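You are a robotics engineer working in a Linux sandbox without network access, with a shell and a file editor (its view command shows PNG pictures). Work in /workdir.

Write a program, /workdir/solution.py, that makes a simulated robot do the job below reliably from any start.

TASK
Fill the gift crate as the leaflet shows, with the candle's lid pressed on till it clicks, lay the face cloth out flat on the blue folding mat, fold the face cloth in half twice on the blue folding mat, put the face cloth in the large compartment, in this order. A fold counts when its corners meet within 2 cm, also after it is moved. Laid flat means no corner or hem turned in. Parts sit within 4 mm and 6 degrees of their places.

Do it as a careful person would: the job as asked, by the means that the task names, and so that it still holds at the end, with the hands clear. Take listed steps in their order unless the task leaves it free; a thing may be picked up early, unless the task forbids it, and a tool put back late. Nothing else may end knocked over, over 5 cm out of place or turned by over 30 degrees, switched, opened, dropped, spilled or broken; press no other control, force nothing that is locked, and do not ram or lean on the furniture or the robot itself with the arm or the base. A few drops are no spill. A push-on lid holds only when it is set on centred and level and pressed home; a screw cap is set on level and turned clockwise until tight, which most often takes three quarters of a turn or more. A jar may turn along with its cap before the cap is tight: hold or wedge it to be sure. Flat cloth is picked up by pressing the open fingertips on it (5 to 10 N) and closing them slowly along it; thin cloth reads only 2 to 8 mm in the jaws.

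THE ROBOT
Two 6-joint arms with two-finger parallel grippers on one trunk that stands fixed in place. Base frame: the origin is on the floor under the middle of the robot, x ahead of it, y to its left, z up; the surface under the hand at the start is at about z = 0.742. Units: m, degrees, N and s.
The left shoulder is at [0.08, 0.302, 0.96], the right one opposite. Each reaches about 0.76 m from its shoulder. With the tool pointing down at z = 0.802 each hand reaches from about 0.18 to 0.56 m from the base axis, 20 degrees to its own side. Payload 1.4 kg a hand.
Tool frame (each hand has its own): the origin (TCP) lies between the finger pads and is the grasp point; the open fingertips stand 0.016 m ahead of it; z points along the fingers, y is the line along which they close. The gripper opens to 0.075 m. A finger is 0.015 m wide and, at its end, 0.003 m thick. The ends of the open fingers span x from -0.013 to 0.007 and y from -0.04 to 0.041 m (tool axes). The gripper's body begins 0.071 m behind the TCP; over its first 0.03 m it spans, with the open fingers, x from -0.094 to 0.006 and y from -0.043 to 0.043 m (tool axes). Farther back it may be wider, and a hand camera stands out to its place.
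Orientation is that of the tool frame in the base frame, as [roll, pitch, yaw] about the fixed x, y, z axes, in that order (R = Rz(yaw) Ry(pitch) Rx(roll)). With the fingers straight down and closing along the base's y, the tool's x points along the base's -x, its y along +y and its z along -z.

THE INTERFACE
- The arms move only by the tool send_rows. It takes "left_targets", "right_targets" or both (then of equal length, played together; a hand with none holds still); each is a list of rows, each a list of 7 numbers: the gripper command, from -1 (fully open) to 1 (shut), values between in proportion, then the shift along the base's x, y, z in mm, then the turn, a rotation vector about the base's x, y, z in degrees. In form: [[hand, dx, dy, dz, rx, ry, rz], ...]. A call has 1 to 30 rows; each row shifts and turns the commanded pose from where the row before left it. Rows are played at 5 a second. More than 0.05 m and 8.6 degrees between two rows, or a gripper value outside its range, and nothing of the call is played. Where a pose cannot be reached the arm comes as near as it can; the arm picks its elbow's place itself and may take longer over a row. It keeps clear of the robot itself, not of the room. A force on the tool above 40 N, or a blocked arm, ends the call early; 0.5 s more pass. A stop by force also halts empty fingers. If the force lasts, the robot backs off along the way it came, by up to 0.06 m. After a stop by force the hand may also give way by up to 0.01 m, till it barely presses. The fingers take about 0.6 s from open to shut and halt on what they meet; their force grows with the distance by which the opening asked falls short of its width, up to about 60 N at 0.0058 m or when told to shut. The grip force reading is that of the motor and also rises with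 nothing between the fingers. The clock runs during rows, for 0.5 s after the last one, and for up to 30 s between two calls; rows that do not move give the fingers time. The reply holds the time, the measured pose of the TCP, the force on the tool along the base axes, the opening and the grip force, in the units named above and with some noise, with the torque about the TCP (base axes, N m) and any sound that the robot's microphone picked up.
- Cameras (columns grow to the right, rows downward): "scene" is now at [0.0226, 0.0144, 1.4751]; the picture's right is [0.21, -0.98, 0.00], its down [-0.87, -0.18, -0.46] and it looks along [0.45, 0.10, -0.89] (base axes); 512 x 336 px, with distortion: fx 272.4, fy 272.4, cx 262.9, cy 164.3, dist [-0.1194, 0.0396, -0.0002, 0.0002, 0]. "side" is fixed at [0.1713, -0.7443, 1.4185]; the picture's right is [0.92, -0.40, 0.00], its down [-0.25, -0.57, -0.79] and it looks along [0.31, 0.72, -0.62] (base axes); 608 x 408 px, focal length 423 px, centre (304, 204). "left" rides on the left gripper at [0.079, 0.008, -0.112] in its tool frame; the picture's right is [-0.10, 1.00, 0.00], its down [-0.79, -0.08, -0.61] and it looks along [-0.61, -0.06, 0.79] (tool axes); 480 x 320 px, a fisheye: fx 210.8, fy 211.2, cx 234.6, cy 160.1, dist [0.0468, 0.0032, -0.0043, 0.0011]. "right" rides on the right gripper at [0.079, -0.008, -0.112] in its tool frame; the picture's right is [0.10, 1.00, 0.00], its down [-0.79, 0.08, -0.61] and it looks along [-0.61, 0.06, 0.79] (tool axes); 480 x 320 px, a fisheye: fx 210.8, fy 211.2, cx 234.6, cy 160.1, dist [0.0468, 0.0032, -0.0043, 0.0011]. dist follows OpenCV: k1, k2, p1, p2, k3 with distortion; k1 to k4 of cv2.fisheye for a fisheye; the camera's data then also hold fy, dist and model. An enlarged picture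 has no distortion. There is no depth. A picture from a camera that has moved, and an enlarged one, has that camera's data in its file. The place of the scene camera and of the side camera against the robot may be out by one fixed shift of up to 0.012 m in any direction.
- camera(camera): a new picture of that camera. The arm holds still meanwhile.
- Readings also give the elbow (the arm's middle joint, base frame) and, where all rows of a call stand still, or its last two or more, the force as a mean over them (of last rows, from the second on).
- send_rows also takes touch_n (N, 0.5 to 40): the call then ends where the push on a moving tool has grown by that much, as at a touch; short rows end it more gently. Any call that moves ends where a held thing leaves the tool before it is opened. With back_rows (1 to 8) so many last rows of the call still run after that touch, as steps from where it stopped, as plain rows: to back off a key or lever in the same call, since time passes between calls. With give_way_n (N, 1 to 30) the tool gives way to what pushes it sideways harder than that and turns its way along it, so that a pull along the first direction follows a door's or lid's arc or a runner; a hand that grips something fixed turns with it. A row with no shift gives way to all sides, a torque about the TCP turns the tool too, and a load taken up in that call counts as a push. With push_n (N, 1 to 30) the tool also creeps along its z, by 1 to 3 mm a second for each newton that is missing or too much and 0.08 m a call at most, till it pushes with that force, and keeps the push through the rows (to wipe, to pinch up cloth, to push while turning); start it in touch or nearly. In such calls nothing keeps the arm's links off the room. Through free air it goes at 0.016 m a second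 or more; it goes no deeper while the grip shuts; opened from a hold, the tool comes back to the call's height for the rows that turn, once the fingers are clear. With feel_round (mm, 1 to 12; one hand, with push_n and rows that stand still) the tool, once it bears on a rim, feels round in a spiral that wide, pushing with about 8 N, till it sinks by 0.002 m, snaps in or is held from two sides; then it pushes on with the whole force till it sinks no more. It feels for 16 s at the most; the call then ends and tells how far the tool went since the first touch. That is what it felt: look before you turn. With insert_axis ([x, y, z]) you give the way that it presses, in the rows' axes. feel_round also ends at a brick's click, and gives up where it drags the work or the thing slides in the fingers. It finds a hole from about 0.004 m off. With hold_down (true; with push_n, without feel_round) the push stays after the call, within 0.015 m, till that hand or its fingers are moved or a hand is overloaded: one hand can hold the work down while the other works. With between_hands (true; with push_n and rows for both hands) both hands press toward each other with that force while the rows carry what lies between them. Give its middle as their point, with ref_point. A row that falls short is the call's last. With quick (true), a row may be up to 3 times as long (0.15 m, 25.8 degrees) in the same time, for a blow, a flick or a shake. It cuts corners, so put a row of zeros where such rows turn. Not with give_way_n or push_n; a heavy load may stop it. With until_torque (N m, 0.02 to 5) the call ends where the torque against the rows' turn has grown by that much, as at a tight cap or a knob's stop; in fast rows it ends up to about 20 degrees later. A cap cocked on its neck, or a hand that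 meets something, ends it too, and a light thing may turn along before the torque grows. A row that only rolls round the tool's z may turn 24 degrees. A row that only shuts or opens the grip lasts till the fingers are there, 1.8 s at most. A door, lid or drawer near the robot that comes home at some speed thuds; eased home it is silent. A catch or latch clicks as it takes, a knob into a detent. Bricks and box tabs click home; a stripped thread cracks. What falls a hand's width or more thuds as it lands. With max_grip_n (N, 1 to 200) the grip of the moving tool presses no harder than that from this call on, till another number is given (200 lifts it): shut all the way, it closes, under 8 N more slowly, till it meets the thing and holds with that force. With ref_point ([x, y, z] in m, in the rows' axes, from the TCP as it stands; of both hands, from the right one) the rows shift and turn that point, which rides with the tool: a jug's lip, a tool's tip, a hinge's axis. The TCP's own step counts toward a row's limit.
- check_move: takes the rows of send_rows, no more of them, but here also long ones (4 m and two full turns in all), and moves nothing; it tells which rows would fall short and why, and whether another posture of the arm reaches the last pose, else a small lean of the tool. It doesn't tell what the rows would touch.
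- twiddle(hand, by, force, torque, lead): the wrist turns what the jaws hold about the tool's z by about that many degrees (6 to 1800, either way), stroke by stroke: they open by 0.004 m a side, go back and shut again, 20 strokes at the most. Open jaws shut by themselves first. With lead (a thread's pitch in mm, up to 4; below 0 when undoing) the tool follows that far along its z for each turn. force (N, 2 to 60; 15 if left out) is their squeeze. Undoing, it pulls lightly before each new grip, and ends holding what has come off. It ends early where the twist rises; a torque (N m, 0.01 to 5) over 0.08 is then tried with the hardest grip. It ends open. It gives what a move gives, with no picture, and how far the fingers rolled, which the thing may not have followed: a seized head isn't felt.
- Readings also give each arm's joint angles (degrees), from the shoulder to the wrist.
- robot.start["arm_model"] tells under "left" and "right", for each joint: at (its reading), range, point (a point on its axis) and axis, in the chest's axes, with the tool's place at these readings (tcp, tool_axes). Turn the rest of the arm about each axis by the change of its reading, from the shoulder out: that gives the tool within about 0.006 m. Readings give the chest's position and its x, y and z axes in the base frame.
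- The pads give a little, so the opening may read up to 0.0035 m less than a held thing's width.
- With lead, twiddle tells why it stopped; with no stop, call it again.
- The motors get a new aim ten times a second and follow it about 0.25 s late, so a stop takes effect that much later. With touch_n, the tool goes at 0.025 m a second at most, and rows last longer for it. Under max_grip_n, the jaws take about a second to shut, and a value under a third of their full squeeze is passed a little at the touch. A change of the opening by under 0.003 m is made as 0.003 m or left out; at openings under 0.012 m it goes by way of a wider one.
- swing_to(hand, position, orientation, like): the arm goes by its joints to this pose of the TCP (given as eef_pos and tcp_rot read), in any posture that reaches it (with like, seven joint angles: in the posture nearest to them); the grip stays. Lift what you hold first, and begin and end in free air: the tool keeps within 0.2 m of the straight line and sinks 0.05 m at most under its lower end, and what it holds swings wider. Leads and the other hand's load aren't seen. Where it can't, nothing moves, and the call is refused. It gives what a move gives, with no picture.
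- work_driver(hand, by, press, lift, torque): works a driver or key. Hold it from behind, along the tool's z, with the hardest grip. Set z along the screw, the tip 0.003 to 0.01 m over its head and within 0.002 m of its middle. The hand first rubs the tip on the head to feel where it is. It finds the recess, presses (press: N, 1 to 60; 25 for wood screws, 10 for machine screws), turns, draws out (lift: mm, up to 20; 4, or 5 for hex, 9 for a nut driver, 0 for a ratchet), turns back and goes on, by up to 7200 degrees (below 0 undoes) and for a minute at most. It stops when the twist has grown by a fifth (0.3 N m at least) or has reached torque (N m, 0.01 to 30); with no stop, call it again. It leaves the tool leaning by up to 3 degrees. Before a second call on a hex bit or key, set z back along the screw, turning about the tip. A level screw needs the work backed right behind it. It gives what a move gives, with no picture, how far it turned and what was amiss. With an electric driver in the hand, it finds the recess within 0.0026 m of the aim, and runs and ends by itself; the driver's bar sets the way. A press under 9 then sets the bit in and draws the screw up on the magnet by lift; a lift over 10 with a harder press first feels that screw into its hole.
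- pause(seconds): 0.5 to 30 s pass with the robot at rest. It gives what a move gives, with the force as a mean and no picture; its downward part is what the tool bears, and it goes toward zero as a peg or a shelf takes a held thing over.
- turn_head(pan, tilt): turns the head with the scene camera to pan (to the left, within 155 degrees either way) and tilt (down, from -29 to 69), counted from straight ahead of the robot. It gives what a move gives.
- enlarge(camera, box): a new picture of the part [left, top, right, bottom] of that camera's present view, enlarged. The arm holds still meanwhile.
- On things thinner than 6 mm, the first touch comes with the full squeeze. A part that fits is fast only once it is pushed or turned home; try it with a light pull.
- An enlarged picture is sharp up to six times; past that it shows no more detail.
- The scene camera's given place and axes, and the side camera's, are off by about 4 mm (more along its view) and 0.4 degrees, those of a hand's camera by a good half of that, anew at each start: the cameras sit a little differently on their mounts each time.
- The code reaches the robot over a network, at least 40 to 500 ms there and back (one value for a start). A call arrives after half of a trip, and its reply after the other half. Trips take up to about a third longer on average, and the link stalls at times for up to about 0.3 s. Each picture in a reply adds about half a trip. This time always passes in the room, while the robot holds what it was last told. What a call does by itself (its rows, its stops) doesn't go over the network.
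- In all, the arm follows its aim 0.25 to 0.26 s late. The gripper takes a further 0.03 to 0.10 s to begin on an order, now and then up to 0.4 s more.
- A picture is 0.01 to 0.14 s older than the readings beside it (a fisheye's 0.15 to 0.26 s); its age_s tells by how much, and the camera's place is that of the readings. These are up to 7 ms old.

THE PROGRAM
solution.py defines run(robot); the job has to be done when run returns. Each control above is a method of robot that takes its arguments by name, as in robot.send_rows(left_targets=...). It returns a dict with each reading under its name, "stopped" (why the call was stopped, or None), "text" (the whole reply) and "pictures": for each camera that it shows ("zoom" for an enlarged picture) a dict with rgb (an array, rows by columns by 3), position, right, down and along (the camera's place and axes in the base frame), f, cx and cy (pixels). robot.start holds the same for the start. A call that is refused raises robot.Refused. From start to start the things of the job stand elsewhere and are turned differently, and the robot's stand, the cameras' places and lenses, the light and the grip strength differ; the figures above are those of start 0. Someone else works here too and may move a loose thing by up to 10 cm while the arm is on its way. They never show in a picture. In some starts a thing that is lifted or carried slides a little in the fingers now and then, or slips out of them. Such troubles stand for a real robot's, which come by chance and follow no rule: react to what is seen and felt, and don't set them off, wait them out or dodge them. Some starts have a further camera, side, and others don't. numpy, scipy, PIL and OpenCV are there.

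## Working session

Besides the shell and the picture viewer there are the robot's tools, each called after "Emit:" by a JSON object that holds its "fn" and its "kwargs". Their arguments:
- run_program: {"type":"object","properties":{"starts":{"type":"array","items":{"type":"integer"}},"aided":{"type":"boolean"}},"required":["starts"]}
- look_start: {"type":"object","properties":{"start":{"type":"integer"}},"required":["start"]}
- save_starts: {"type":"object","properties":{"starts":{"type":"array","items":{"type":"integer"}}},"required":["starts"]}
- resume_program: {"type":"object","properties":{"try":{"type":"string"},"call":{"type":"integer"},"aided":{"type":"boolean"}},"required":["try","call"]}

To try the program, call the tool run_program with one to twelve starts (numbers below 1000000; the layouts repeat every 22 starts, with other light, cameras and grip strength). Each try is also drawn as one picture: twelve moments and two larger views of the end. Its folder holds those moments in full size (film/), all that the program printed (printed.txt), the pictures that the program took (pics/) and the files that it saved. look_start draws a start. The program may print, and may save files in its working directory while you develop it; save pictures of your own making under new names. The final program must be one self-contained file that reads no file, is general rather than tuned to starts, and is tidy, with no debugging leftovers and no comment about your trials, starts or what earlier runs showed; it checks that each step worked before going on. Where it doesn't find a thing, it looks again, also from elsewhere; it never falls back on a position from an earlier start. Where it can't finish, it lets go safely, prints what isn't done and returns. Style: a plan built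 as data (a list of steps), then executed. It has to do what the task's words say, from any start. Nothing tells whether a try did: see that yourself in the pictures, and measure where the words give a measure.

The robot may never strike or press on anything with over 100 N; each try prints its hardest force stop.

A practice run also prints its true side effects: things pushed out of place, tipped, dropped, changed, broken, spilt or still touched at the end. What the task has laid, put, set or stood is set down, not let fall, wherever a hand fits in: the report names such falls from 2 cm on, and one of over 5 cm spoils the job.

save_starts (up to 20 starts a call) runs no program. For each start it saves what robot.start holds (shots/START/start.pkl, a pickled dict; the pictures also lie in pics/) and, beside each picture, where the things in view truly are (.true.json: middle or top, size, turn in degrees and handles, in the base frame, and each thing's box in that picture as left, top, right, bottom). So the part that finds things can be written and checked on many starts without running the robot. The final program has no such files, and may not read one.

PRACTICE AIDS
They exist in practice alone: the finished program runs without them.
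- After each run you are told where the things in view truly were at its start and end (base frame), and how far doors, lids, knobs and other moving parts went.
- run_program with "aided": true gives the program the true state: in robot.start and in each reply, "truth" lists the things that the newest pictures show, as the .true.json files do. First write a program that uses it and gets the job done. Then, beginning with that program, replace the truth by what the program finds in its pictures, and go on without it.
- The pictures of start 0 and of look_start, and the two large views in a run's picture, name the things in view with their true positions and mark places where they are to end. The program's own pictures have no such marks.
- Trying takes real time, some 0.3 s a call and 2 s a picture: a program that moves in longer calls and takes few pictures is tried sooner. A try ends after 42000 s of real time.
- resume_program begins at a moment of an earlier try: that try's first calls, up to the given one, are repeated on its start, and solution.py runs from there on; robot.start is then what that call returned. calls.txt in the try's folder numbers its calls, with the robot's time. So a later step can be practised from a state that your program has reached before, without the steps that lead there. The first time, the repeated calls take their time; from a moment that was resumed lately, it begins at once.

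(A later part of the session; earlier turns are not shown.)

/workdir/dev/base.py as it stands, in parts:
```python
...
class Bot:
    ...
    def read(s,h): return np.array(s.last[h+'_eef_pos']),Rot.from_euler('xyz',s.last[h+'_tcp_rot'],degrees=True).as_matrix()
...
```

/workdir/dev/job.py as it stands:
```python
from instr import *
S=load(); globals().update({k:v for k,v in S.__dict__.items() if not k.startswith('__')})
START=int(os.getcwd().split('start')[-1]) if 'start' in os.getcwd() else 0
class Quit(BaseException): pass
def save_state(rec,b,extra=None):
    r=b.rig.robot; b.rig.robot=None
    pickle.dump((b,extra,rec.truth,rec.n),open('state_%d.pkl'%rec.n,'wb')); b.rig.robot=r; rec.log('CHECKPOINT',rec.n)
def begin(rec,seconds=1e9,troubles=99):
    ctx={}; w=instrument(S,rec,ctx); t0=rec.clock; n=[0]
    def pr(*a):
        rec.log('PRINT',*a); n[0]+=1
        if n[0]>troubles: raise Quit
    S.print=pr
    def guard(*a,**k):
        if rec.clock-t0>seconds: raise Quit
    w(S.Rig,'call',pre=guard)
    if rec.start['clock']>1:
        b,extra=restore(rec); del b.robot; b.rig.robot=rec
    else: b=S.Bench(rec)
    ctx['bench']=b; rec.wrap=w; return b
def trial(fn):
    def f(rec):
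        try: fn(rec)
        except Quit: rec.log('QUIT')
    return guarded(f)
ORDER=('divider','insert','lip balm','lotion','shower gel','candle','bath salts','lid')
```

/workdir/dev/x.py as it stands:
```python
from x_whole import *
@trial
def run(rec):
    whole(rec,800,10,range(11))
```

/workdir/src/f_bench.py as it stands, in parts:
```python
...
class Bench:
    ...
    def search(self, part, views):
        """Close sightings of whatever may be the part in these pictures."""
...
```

```bash
cd /workdir && cat > dev/candstat.py <<'EOF'
import glob,re,sys,collections
import numpy as np
def vec(s): return np.array([float(x) for x in s.split()])
rows=[]
for f in sorted(glob.glob('/workdir/runs/0[2-9]*_start*/log.txt')):
    run=f.split('/')[-2]
    if int(run[:3])<int(sys.argv[1]): continue
    L=open(f).read().split('\n'); cur=None; inseat=False
    ev=[]
    for l in L:
        m=re.search(r'PACK (.*)',l)
        if m: cur=m.group(1); inseat=False
        if cur!=sys.argv[2]: continue
        m=re.search(r'PICK .* -> hd (\S+) tilt (\d+) tip \[(.*?)\]',l)
        if m: hold=(m.group(2),vec(m.group(3))[2])
        if l.endswith(' SEAT'): inseat=True; st={}
        if l.endswith('LET_GO') or 'PRINT' in l: inseat=False
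        if not inseat: continue
        m=re.search(r'travel r \[(.*?)\] m (\S+)',l)
        if m: st['x']=vec(m.group(1))[0]; st['m']=float(m.group(2))
        m=re.search(r'guide r z (\S+) off \[(.*?)\] \[(.*?)\] F \[(.*?)\]',l)
        if m: st['g']=(float(m.group(1)),vec(m.group(2)),vec(m.group(4))); st['ce']=None; st['ie']=None
        m=re.search(r'track '+cur+r' q (\S+) .* err \[(.*?)\] lean ([\d.]+)/(\d+)',l)
        if m and st.get('ce') is None: st['ce']=(vec(m.group(2)),int(m.group(4)),float(m.group(1)))
        m=re.search(r'track insert q (\S+) .* err \[(.*?)\]',l)
        if m and st.get('ie') is None: st['ie']=vec(m.group(2))
        m=re.search(r'rel \[(.*?)\] lean (\S+)',l)
        if m and 'g' in st and st['ce'] is not None:
            rel=vec(m.group(1)); true=rel-st['ce'][0]+(st['ie'] if st['ie'] is not None else 0)
            if float(m.group(2))>12: st['before']=true
            elif st.get('before') is not None:
                print(run,'L%2d'%(int(run[9:])%22),hold,'x %.3f m %4.1f'%(st['x'],st['m']),'before',st['before'].round(1),'off',st['g'][1],'F',st['g'][2],'rel',rel,'q',st['ce'][2],'lean',st['ce'][1]); st['before']=None
EOF
python3 dev/candstat.py 34 candle | sort -k2,3 | cut -c1-190
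```

```text
045_start572 L 0 ('30', np.float64(24.0)) x 0.486 m 38.8 before [-2.   0.2 21. ] off [-1.9  1.9  2.4] F [0. 0. 2.] rel [-1.6 -0.2 10.9] q 0.54 lean 10
035_start441 L 1 ('40', np.float64(24.0)) x 0.589 m 14.7 before [-2.1  0.  22.6] off [-3.   0.4  0. ] F [ 2. -1. -0.] rel [-0.9  0.4  5.8] q 0.84 lean 2
039_start507 L 1 ('40', np.float64(24.0)) x 0.579 m 14.0 before [-3.4  1.2 22.7] off [-3.8  0.5 -0.9] F [2. 0. 1.] rel [0.2 0.7 7.1] q 0.75 lean 2
043_start529 L 1 ('40', np.float64(24.0)) x 0.589 m 15.1 before [-3.5 -0.9 28.7] off [-2.  -0.6  0.2] F [ 2. -1.  2.] rel [ 0.1 -0.   6.7] q 0.77 lean 1
043_start529 L 1 ('40', np.float64(24.0)) x 0.589 m 15.1 before [-3.6  1.1 24.7] off [ 2.6 -1.3  4.9] F [ 2. -1.  3.] rel [ 5.8 -1.1 11.2] q 0.76 lean 0
046_start595 L 1 ('40', np.float64(24.0)) x 0.580 m 15.1 before [-2.5  1.2 24.6] off [-0.7  0.   1.4] F [ 2. -0.  1.] rel [1.8 0.1 7.3] q 0.78 lean 1
048_start617 L 1 ('40', np.float64(24.0)) x 0.585 m 15.0 before [-3.1  1.1 25.7] off [-2.  -0.2  0.1] F [ 3. -1. -0.] rel [0.6 0.2 6.7] q 0.78 lean 1
035_start442 L 2 ('40', np.float64(28.0)) x 0.587 m 17.0 before [-4.3 -1.1 24.6] off [-1.6  1.  -0.3] F [2. 0. 1.] rel [1.6 0.7 7.3] q 0.82 lean 2
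043_start530 L 2 ('40', np.float64(28.0)) x 0.585 m 17.5 before [-3.1  0.2 23.8] off [-2.   0.1  1.2] F [ 1. -0.  1.] rel [2.1 0.2 7.4] q 0.88 lean 1
045_start574 L 2 ('40', np.float64(28.0)) x 0.586 m 16.6 before [-4.3  0.  21.9] off [-3.2  0.4 -0. ] F [2. 0. 2.] rel [0.6 1.  6.9] q 0.78 lean 2
046_start596 L 2 ('40', np.float64(28.0)) x 0.597 m 17.8 before [-2.   0.1 24.5] off [-1.9  0.8 -1.3] F [ 2. -0. -0.] rel [1.3 0.3 6.3] q 0.78 lean 2
048_start618 L 2 ('40', np.float64(28.0)) x 0.589 m 17.0 before [-3.8  1.1 24. ] off [-2.2 -0.1 -0.7] F [ 2. -0.  2.] rel [1.6 1.  6.1] q 0.8 lean 1
035_start443 L 3 ('30', np.float64(28.0)) x 0.541 m 23.9 before [-3.8  0.3 24. ] off [0.5 0.5 3.3] F [ 1. -1. -1.] rel [-0.2 -0.1 10.8] q 0.52 lean 7
043_start531 L 3 ('30', np.float64(28.0)) x 0.538 m 24.1 before [-3.  -0.8 24.8] off [-0.  -0.2  2.7] F [-1.  1.  1.] rel [1.5 0.3 9.8] q 0.77 lean 6
048_start619 L 3 ('35', np.float64(28.0)) x 0.543 m 25.1 before [-0.9  0.2 22.1] off [-1.4  0.1  4.9] F [ 1.  1. -0.] rel [-0.8 -0.7 13.7] q 0.6 lean 7
048_start619 L 3 ('35', np.float64(28.0)) x 0.543 m 25.1 before [-4.3  0.2 24.9] off [0.2 2.9 3.7] F [ 1. -1.  2.] rel [-1.1  0.1 10.6] q 0.52 lean 9
035_start444 L 4 ('35', np.float64(28.0)) x 0.532 m 25.1 before [ 0.4  0.1 22.9] off [-2.3  0.9  4.1] F [-0. -0.  2.] rel [ 0.5  0.4 11.3] q 0.74 lean 1
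035_start444 L 4 ('35', np.float64(28.0)) x 0.532 m 25.1 before [-0.8  1.1 24.9] off [-0.6  0.3  2.9] F [ 1. -1.  1.] rel [ 0.6  1.1 10.1] q 0.66 lean 3
043_start532 L 4 ('30', np.float64(28.0)) x 0.548 m 20.0 before [-1.1  0.3 11.3] off [-0.5  0.5  1.2] F [-0. -0.  3.] rel [ 0.5  0.4 -0.1] q 0.79 lean 1
045_start576 L 4 ('35', np.float64(28.0)) x 0.542 m 24.9 before [-2.9  0.3 25.9] off [-1.4  0.5  3.8] F [ 0. -0.  2.] rel [ 0.   0.3 11.4] q 0.76 lean 3
045_start576 L 4 ('35', np.float64(28.0)) x 0.542 m 24.9 before [-3.   0.2 25. ] off [-1.   0.8  3. ] F [ 1. -2.  3.] rel [1.3 1.3 9.5] q 0.75 lean 2
035_start445 L 5 ('30', np.float64(24.0)) x 0.471 m 35.3 before [ 0.9 -0.9 26.7] off [-0.5 -0.2  3.7] F [ 1. -0.  4.] rel [-1.  -0.1 10.2] q 0.72 lean 9
035_start445 L 5 ('30', np.float64(24.0)) x 0.471 m 35.3 before [-4.2  0.1 21.8] off [-1.2 -0.2  0.7] F [ 1. -0. -0.] rel [1.8 0.8 6.2] q 0.63 lean 5
043_start533 L 5 ('35', np.float64(28.0)) x 0.493 m 39.1 before [-3.9 -0.7 25. ] off [-1.5  1.  -1. ] F [ 0. -0.  3.] rel [ 1.1 -0.5  5.8] q 0.87 lean 1
045_start577 L 5 ('35', np.float64(28.0)) x 0.484 m 40.1 before [-3.6  0.1 24.8] off [-0.3 -1.   3.4] F [1. 0. 0.] rel [ 0.5 -0.1 10.3] q 0.82 lean 7
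035_start446 L 6 ('40', np.float64(28.0)) x 0.587 m 15.4 before [-4.2 -0.7 25.8] off [-2.4 -0.3 -0.3] F [0. 0. 2.] rel [1.3 0.2 7.1] q 0.83 lean 2
043_start534 L 6 ('40', np.float64(24.0)) x 0.585 m 15.4 before [-2.7  0.2 24.7] off [-2.8 -0.   0.1] F [2. 1. 2.] rel [ 3.8 -0.4  8.1] q 0.77 lean 1
045_start578 L 6 ('40', np.float64(24.0)) x 0.587 m 16.3 before [-4.5  1.1 13.1] off [-0.4  0.5  2.8] F [-2. -1.  4.] rel [0.9 0.8 1.3] q 0.88 lean 1
048_start622 L 6 ('40', np.float64(28.0)) x 0.589 m 15.3 before [-3.2  1.1 26.9] off [-2.1  0.2 -0.5] F [0. 0. 3.] rel [1.3 1.2 6.5] q 0.82 lean 1
043_start535 L 7 ('40', np.float64(28.0)) x 0.582 m 17.3 before [-1.5 -0.1 23.6] off [-2.3  0.   0.2] F [ 1. -0.  1.] rel [-0.1  0.2  6.5] q 0.72 lean 2
046_start601 L 7 ('40', np.float64(28.0)) x 0.590 m 17.3 before [-3.8  1.1 23.9] off [-2.8 -0.   0.8] F [ 2.  0. -0.] rel [-0.2 -0.   7. ] q 0.82 lean 1
048_start623 L 7 ('40', np.float64(24.0)) x 0.597 m 17.3 before [-3.8  1.1 25.9] off [-1.   0.5 -1. ] F [ 2. -2.  1.] rel [3.  1.1 6.3] q 0.8 lean 1
043_start536 L 8 ('30', np.float64(28.0)) x 0.533 m 23.3 before [-2.7  1.1 22.9] off [0.6 0.1 2.5] F [ 2. -0.  0.] rel [-0.9 -0.1  9.2] q 0.56 lean 12
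045_start580 L 8 ('30', np.float64(28.0)) x 0.539 m 22.3 before [-2.  -1.8 22.6] off [-2.8  0.4  2.3] F [ 2. -0. -0.] rel [ 1.2 -0.   9.1] q 0.9 lean 1
035_start449 L 9 ('35', np.float64(24.0)) x 0.585 m 19.4 before [-3.9  1.1 24.8] off [-1.  -0.5  1.5] F [ 1. -0.  2.] rel [ 1.9 -0.2  8.6] q 0.85 lean 1
043_start537 L 9 ('35', np.float64(28.0)) x 0.595 m 19.3 before [-1.6  1.2 29.1] off [-0.6 -0.2  1.5] F [ 3. -0.  3.] rel [2.7 0.  8.5] q 0.81 lean 1
046_start603 L 9 ('35', np.float64(28.0)) x 0.599 m 17.2 before [-2.4 -0.8 27.8] off [-3.   0.4  0.9] F [2. 0. 2.] rel [1.7 0.2 8.1] q 0.83 lean 2
048_start625 L 9 ('35', np.float64(28.0)) x 0.592 m 16.3 before [-6.4  1.2 20. ] off [-3.  -0.2 -0.2] F [ 2. -0. -1.] rel [2.6 0.5 6. ] q 0.85 lean 2
043_start538 L10 ('40', np.float64(28.0)) x 0.588 m 19.1 before [-3.5  0.  26.9] off [-0.3  0.7  1.3] F [ 2. -0.  1.] rel [2.5 0.9 8.2] q 0.78 lean 1
046_start604 L10 ('40', np.float64(28.0)) x 0.582 m 17.1 before [-3.   0.1 24.7] off [-2.5  1.1  0.2] F [ 2. -0.  0.] rel [0.2 1.  6. ] q 0.75 lean 2
048_start626 L10 ('40', np.float64(28.0)) x 0.595 m 16.6 before [-3.4  0.2 26.8] off [-0.8 -0.3 -0.4] F [1. 0. 1.] rel [ 1.7 -1.8  6.5] q 0.8 lean 2
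035_start451 L11 ('30', np.float64(28.0)) x 0.492 m 36.6 before [-2.9  2.2 22. ] off [-3.7 -1.   2. ] F [0. 0. 2.] rel [-0.6 -0.8  9.3] q 0.84 lean 2
043_start539 L11 ('30', np.float64(24.0)) x 0.494 m 37.3 before [-1.7 -0.8 24. ] off [-3.1 -0.3  1.1] F [ 1. -1.  3.] rel [-0.3 -0.3  7.6] q 0.77 lean 1
045_start583 L11 ('30', np.float64(24.0)) x 0.493 m 38.0 before [-2.   1.2 25. ] off [-1.   1.2  3. ] F [-0. -1.  2.] rel [-2.1  0.4 12.2] q 0.85 lean 7
045_start583 L11 ('30', np.float64(24.0)) x 0.493 m 38.0 before [-2.9  0.1 23.8] off [-1.8 -0.2  1. ] F [ 1. -1.  4.] rel [0.6 0.8 7.6] q 0.7 lean 1
039_start496 L12 ('30', np.float64(24.0)) x 0.549 m 22.2 before [-2.1  0.1 25.9] off [-3.   0.1 -0.2] F [ 1. -0.  1.] rel [-0.  -0.1  7. ] q 0.83 lean 2
043_start540 L12 ('30', np.float64(24.0)) x 0.540 m 22.2 before [-2.3  1.2 27. ] off [-0.4  0.3  3. ] F [0. 0. 1.] rel [ 0.2  0.7 10.6] q 0.79 lean 7
045_start585 L13 ('45', np.float64(24.0)) x 0.603 m  9.7 before [-3.9  1.2 24.8] off [-3.1  0.1 -0.9] F [ 2. -1. -0.] rel [-3.1  0.5  6.1] q 0.82 lean 5
046_start607 L13 ('45', np.float64(24.0)) x 0.596 m 10.1 before [-2.7 -0.8 25.8] off [-3.4  0.  -1.3] F [ 2. -1.  1.] rel [-1.   0.2  4.7] q 0.67 lean 2
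053_start673 L13 ('45', np.float64(24.0)) x 0.593 m  9.8 before [-3.8  0.3 26. ] off [-3.1 -0.4 -1.3] F [ 3. -0. -0.] rel [-2.4  0.6  5.2] q 0.77 lean 4
053_start695 L13 ('45', np.float64(24.0)) x 0.605 m  8.3 before [-2.7  0.1 24.8] off [-1.5  0.3 -2. ] F [ 3. -1. -0.] rel [1.3 0.4 4.1] q 0.36 lean 14
053_start695 L13 ('45', np.float64(24.0)) x 0.605 m  8.3 before [-3.2  2.3 25. ] off [ 2.  -0.9  4.8] F [-2.  0.  6.] rel [ 5.1 -1.1 10.9] q 0.69 lean 0
053_start717 L13 ('45', np.float64(24.0)) x 0.610 m  9.4 before [-2.9  1.  27.8] off [-0.3 -0.1 -1.1] F [ 3. -1. -1.] rel [0.6 0.2 7. ] q 0.49 lean 16
053_start717 L13 ('45', np.float64(24.0)) x 0.610 m  9.4 before [-3.3 -0.9 24.9] off [ 2.4 -0.2  4.4] F [ 1. -0.  4.] rel [ 6.  -0.5 10.9] q 0.72 lean 0
053_start739 L13 ('45', np.float64(24.0)) x 0.591 m  9.0 before [-1.7  1.2 26.9] off [-8.4  1.8 -7.2] F [ 1. -1.  0.] rel [-6.6  2.9 -1.3] q 0.06 lean 39
053_start761 L13 ('45', np.float64(24.0)) x 0.598 m  9.4 before [-2.1  0.4 25.8] off [-2.4 -0.1 -2. ] F [ 2. -0.  1.] rel [-1.  -0.1  4.1] q 0.65 lean 3
035_start454 L14 ('30', np.float64(24.0)) x 0.539 m 20.2 before [-2.4  1.2 24.6] off [-1.8  0.2  3.9] F [0. 1. 2.] rel [ 0.8  0.1 12. ] q 0.87 lean 3
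035_start454 L14 ('30', np.float64(24.0)) x 0.539 m 20.2 before [-3.   1.2 23.6] off [-1.5  0.1  0.6] F [ 3. -0.  1.] rel [ 0.3 -0.1  7.9] q 0.89 lean 2
048_start630 L14 ('30', np.float64(24.0)) x 0.535 m 20.0 before [-2.3  1.1 26.7] off [ 0.9 -0.3  1.7] F [1. 0. 1.] rel [-0.4  0.8  9.7] q 0.61 lean 9
039_start499 L15 ('30', np.float64(28.0)) x 0.547 m 22.5 before [-2.9  1.5 24.9] off [-0.3  0.6  3.9] F [ 1. -1. -0.] rel [ 0.6  0.6 10.5] q 0.85 lean 7
046_start609 L15 ('30', np.float64(28.0)) x 0.547 m 23.5 before [-2.9  0.2 21.8] off [-2.6 -0.8  1.7] F [2. 0. 0.] rel [2.1 0.2 8.6] q 0.82 lean 2
046_start610 L16 ('40', np.float64(24.0)) x 0.579 m 12.5 before [-4.8  1.3 25.8] off [-1.1 -0.5 -0.9] F [2. 0. 1.] rel [0.6 0.  5.5] q 0.74 lean 2
048_start632 L16 ('40', np.float64(28.0)) x 0.569 m 23.2 before [-2.7  1.4 26.8] off [ 1.5 -1.2  2.6] F [2. 0. 2.] rel [-1.  -0.2  9.2] q 0.49 lean 10
048_start632 L16 ('40', np.float64(28.0)) x 0.569 m 23.2 before [-6.1  2.3 24. ] off [ 0.1  0.3 -0.8] F [-1.  1.  2.] rel [2.3 0.  5.7] q 0.74 lean 1
053_start676 L16 ('40', np.float64(28.0)) x 0.579 m 20.5 before [-4.   0.1 23.7] off [-2.2 -0.1  0.5] F [ 2. -0.  2.] rel [ 1.7 -0.2  7.1] q 0.83 lean 2
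045_start589 L17 ('35', np.float64(28.0)) x 0.535 m 25.1 before [-2.8  0.2 23.8] off [-2.4 -0.3  0.7] F [ 0. -1.  4.] rel [ 0.3 -0.3  8.1] q 0.8 lean 1
039_start502 L18 ('30', np.float64(28.0)) x 0.541 m 25.7 before [-2.3  1.  22.8] off [-2.   0.4  0.9] F [ 2. -1.  1.] rel [ 2.4 -0.3  7.6] q 0.86 lean 2
039_start502 L18 ('30', np.float64(28.0)) x 0.541 m 25.7 before [-3.6 -0.9 24.1] off [-0.   0.8  4. ] F [0. 1. 1.] rel [ 2.1 -0.6 11.1] q 0.84 lean 3
039_start502 L18 ('30', np.float64(28.0)) x 0.541 m 25.7 before [-3.8  1.1 24.7] off [-0.5  0.2  4. ] F [0. 1. 2.] rel [ 2.7 -0.2 11.7] q 0.88 lean 3
039_start502 L18 ('30', np.float64(28.0)) x 0.541 m 25.7 before [-4.1 -0.8 22.2] off [-0.2 -0.1  3.6] F [ 1. -1.  0.] rel [ 1.4 -0.4 11.3] q 0.9 lean 4
035_start459 L19 ('40', np.float64(28.0)) x 0.584 m 19.9 before [-2.3  0.1 26.9] off [-0.9 -0.1  3. ] F [ 3. -1.  0.] rel [1.9 1.  9.7] q 0.82 lean 1
039_start503 L19 ('40', np.float64(28.0)) x 0.585 m 19.5 before [-2.2 -0.8 27. ] off [-1.8  0.3  0.4] F [ 1. -1.  4.] rel [1.5 1.6 7.3] q 0.81 lean 2
045_start591 L19 ('40', np.float64(28.0)) x 0.599 m 18.9 before [-1.6  0.1 26.9] off [-2.   0.1 -0.4] F [2. 0. 2.] rel [0.7 0.1 6.1] q 0.83 lean 1
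046_start613 L19 ('40', np.float64(28.0)) x 0.587 m 18.6 before [-2.2  1.1 24.7] off [-2.1  0.1  0.8] F [ 2. -0.  2.] rel [0.7 0.  7. ] q 0.84 lean 2
048_start635 L19 ('40', np.float64(28.0)) x 0.590 m 18.9 before [-2.4  0.9 25.8] off [-1.9  0.1  1.9] F [ 2. -1.  2.] rel [ 1.4 -0.   7.8] q 0.8 lean 2
053_start679 L19 ('40', np.float64(28.0)) x 0.578 m 20.7 before [-3.2  0.1 26.9] off [-0.6  0.4  0.9] F [ 1. -0.  2.] rel [3.3 0.3 7.7] q 0.79 lean 1
053_start701 L19 ('40', np.float64(28.0)) x 0.591 m 19.7 before [-3.1 -0.8 24.8] off [-1.4  0.1 -0.6] F [-0.  0.  3.] rel [2.3 0.8 6.2] q 0.79 lean 1
053_start723 L19 ('40', np.float64(28.0)) x 0.601 m 18.1 before [-2.2  1.3 23.8] off [-1.5 -0.3 -0.8] F [ 1. -0.  2.] rel [ 0.8 -0.1  5.6] q 0.78 lean 2
053_start745 L19 ('40', np.float64(28.0)) x 0.583 m 19.0 before [-0.5 -0.2 26.7] off [-1.8  0.2 -0.4] F [ 2. -1.  2.] rel [ 0.2 -0.   5.9] q 0.82 lean 1
053_start767 L19 ('40', np.float64(28.0)) x 0.586 m 18.9 before [-2.6  1.2 26. ] off [-1.9  0.3 -0.4] F [1. 1. 3.] rel [1.1 0.4 6.7] q 0.84 lean 1
053_start789 L19 ('40', np.float64(28.0)) x 0.593 m 18.4 before [-3.8  0.1 24.8] off [-1.8  0.2  0.4] F [ 2. -1.  2.] rel [1.6 0.2 7.4] q 0.78 lean 2
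035_start460 L20 ('30', np.float64(28.0)) x 0.548 m 25.6 before [-2.4  1.2 23.9] off [ 0.1 -0.7  3.1] F [ 2.  0. -0.] rel [-0.4  0.1  9.9] q 0.6 lean 10
045_start592 L20 ('30', np.float64(24.0)) x 0.547 m 26.6 before [-3.7 -1.7 23. ] off [-1.6  0.8  1.8] F [1. 1. 2.] rel [ 2.3 -0.4  8.8] q 0.89 lean 1
045_start592 L20 ('30', np.float64(24.0)) x 0.547 m 26.6 before [-3.8  0.5 23.2] off [-1.9  0.4  4.7] F [0. 0. 1.] rel [ 1.6  0.4 11.9] q 0.89 lean 2
045_start592 L20 ('30', np.float64(24.0)) x 0.547 m 26.6 before [-4.4  1.2 25.6] off [-0.9  0.8  3.7] F [-1. -0.  2.] rel [ 0.7  0.5 11.7] q 0.86 lean 5
046_start614 L20 ('30', np.float64(28.0)) x 0.545 m 25.0 before [-2.7  1.2 23.1] off [-2.8  0.4  4.4] F [-1. -0.  3.] rel [ 1.6  0.2 12.2] q 0.87 lean 3
046_start614 L20 ('30', np.float64(28.0)) x 0.545 m 25.0 before [-4.1 -1.8 24.3] off [-1.9  1.3  1.6] F [2. 0. 3.] rel [ 1.7 -0.   9. ] q 0.86 lean 2
046_start614 L20 ('30', np.float64(28.0)) x 0.545 m 25.0 before [-5.  -0.7 25.5] off [-1.3  0.3  4.3] F [0. 1. 2.] rel [ 2.5 -0.3 12. ] q 0.9 lean 1
039_start505 L21 ('35', np.float64(24.0)) x 0.590 m 14.7 before [-4.   1.2 25.9] off [-1.5  0.2  1.9] F [ 3. -1.  1.] rel [ 1.3 -0.1  8.7] q 0.85 lean 1
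046_start615 L21 ('40', np.float64(28.0)) x 0.586 m 23.1 before [-2.2  0.1 26.8] off [-2.1  0.5  1.1] F [ 0. -0.  1.] rel [-0.3  0.4  7.7] q 0.78 lean 2
047_start637 L21 ('40', np.float64(28.0)) x 0.584 m 23.2 before [-3.5  1.1 24.9] off [-2.7  0.2 -0.2] F [-1.  0.  3.] rel [-0.6 -0.1  5.9] q 0.87 lean 1
048_start637 L21 ('40', np.float64(28.0)) x 0.584 m 23.2 before [-2.8  1.3 25. ] off [-3.1  0.4 -0.5] F [ 1. -1.  2.] rel [-0.8 -0.   5.4] q 0.86 lean 2
```

```bash
cd /workdir && cat dev/x_whole.py; cat dev/stub.py
```

```text
from clothlog import *
def whole(rec,seconds=900,troubles=9,keep=None,extra=None):
    b=begin(rec,seconds,troubles); say=log_cloth(rec,b,False); B=S.Bench; w=rec.wrap
    if extra: extra(rec,b,say)
    for n in('spread','fold','stow'): w(S.Folder,n,pre=lambda f,*a,n=n:(rec.log(n.upper(),*a),save_state(rec,b)))
    for n in('by_two_corners','by_top_corners','by_one_corner','by_diagonal','by_tip'): w(S.Folder,n,pre=lambda f,*a,n=n:rec.log(' ',n,*[getattr(k,'__name__',k) for k in a],'len %.0f'%(1000*f.outline.longest_way()[1])))
    w(S.Outline,'fold_error',post=lambda r,*a:rec.log('  fold_error %.1f'%(1000*r)))
    w(S.Packer,'pack',pre=lambda k,n:save_state(rec,b))
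    def once(r): S.Bench=B; return b
    if keep:
        mp=S.make_plan; S.make_plan=lambda *a:[mp(*a)[i] for i in keep]
    S.Bench=once; S.run(rec)
CLOTH=(0,1,11,12,13,14)
def extra(rec,b,say):
    force={'f2':START%3!=0,'st':True}; fe=S.Outline.fold_error; F=S.Folder; fo,st=F.fold,F.stow; now=['']
    def err(o,L):
        e=fe(o,L)
        if L==4 and force.get(now[0]): force[now[0]]=False; rec.log('  FORCED'); return .05
        return e
    S.Outline.fold_error=err
    F.fold=lambda f,L:(now.__setitem__(0,'f%d'%L),fo(f,L)); F.stow=lambda f:(now.__setitem__(0,'st'),st(f))
@trial
def run(rec):
    whole(rec,1500,12)
import sys; sys.path.insert(0,'/workdir/dev')
from x import run
```

```bash
cd /workdir && cat dev/corn.py | cut -c1-260 | head -40; cat dev/clothlog.py | head -60
```

```text
import sys, numpy as np, itertools
D={1058:[[0.397, -0.154, 0.749], [0.39, -0.164, 0.766], [0.404, -0.156, 0.761], [0.405, -0.154, 0.754]],
1059:[[0.347, -0.104, 0.749], [0.349, -0.108, 0.77], [0.357, -0.102, 0.76], [0.356, -0.1, 0.749]],
1060:[[0.324, -0.118, 0.749], [0.328, -0.109, 0.764], [0.332, -0.106, 0.758], [0.331, -0.107, 0.749]],
1061:[[0.279, -0.31, 0.754], [0.278, -0.312, 0.749], [0.275, -0.322, 0.764], [0.282, -0.306, 0.761]],
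1062:[[0.405, -0.155, 0.749], [0.396, -0.156, 0.764], [0.413, -0.148, 0.763], [0.413, -0.151, 0.753]],
1063:[[0.397, -0.272, 0.762], [0.38, -0.27, 0.781], [0.387, -0.258, 0.774], [0.391, -0.262, 0.767]],
1064:[[0.346, -0.164, 0.749], [0.341, -0.166, 0.77], [0.35, -0.154, 0.759], [0.349, -0.155, 0.753]],
1065:[[0.39, -0.202, 0.749], [0.394, -0.21, 0.77], [0.407, -0.197, 0.76], [0.393, -0.197, 0.753]],
1066:[[0.398, -0.262, 0.749], [0.397, -0.262, 0.77], [0.397, -0.252, 0.758], [0.399, -0.252, 0.751]],
1067:[[0.292, -0.103, 0.749], [0.287, -0.108, 0.763], [0.301, -0.1, 0.76], [0.297, -0.099, 0.753]],
1068:[[0.332, -0.255, 0.749], [0.335, -0.267, 0.768], [0.348, -0.255, 0.762], [0.334, -0.255, 0.755]],
1069:[[0.434, -0.324, 0.749], [0.421, -0.329, 0.768], [0.424, -0.317, 0.756], [0.42, -0.317, 0.749]]}
O=[]
for s,c in D.items():
    c=np.array(c)*1000; P=list(itertools.combinations(range(4),2)); o=c[np.argsort(c[:,2],kind='stable')]; O.append((o-o[0])[1:,:2])
    print(s,'plan %.1f'%max(np.linalg.norm((c[i]-c[j])[:2]) for i,j in P),'3D %.1f'%max(np.linalg.norm(c[i]-c[j]) for i,j in P),'dz',np.ptp(c[:,2]).round(),O[-1].round().astype(int).tolist())
print(np.mean(O,0).round(1).tolist())
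from job import *
def log_cloth(rec,b,peek=True):
    w=rec.wrap; log=rec.log; mm=lambda v:(np.asarray(v)*1000).round().astype(int).tolist(); of=open('outlines.pkl','wb')
    def say(tag):
        t=rec.truth['face cloth']; log(' CLOTH',tag,mm(np.array(t['own_corners'])-rec.truth['blue folding mat']['top']),'top',round(1000*(t['top_z']-.742)),'open',t['lies_open'])
    def looked(o,f,layers=1):
        o=f.outline; say('look'); q=o.quad(); pickle.dump((rec.n,o.points,b.rig.gains['scene'],(b.rig.head_seat.p,b.rig.head_seat.R),(b.mat.p,b.mat.R)),of); of.flush()
        log('  quad',[mm(b.mat.local(q[k].point)[:2]) for k in(('near','left'),('near','right'),('far','right'),('far','left'))],'area %.2f'%o.openness,'corners',[(*mm(b.mat.local(c.point)[:2]),round(float(c.flaw),1)) for c in o.corners if c.flaw<3.5])
    w(S.Folder,'look',post=looked)
    def desc(s):
        def att(T):
            y=T.R[:,1]*np.sign(s.poses[0].R[:,1]@-s.nip.inward); return '%d/%d/%d'%(bearing(y),np.degrees(np.arcsin(y[2])),np.degrees(np.arctan2(-T.R[2,0],-T.R[2,2])))
        return '%s %.1f %s %s > %s %s'%(s.arm.hand[0],s.cost,mm(b.mat.local(s.nip.anchor)[:2]),att(s.poses[0]),mm(b.mat.local(s.poses[-1](TIP))),att(s.poses[-1])) if s.cost<np.inf else s.arm.hand[0]+' NO@%d'%(len(s.poses)-1)
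    w(S.Folder,'perform',pre=lambda f,ss,**k:log('PERFORM',' | '.join(map(desc,ss))))
    w(S.Outline,'shift_in',post=lambda r,*a:log('  shift',None if r is None else mm(r[:2])))
    def hands(tag,pic):
        def f(*a,**k):
            ss=[x for x in a if isinstance(x,(tuple,list))][-1]
            log('  '+tag,' | '.join('%s o %.1f F %s tip %s'%(s.arm.hand[0],s.arm.opening*1000,s.arm.force.round(),mm(b.mat.local(s.arm.pose(TIP)))) for s in ss))
            if pic and peek:
                for s in ss: b.rig.look(s.arm.hand,s.arm.pose(TIP),pic)
                say(tag)
        return f
    w(S.Folder,'pinch',post=hands('pinched',.06)); w(S.Folder,'carry',post=hands('carried',.08))
    w(S.Folder,'line_up',post=hands('lined',.09)); w(S.Folder,'let_go',post=hands('released',.1))
    return say
```

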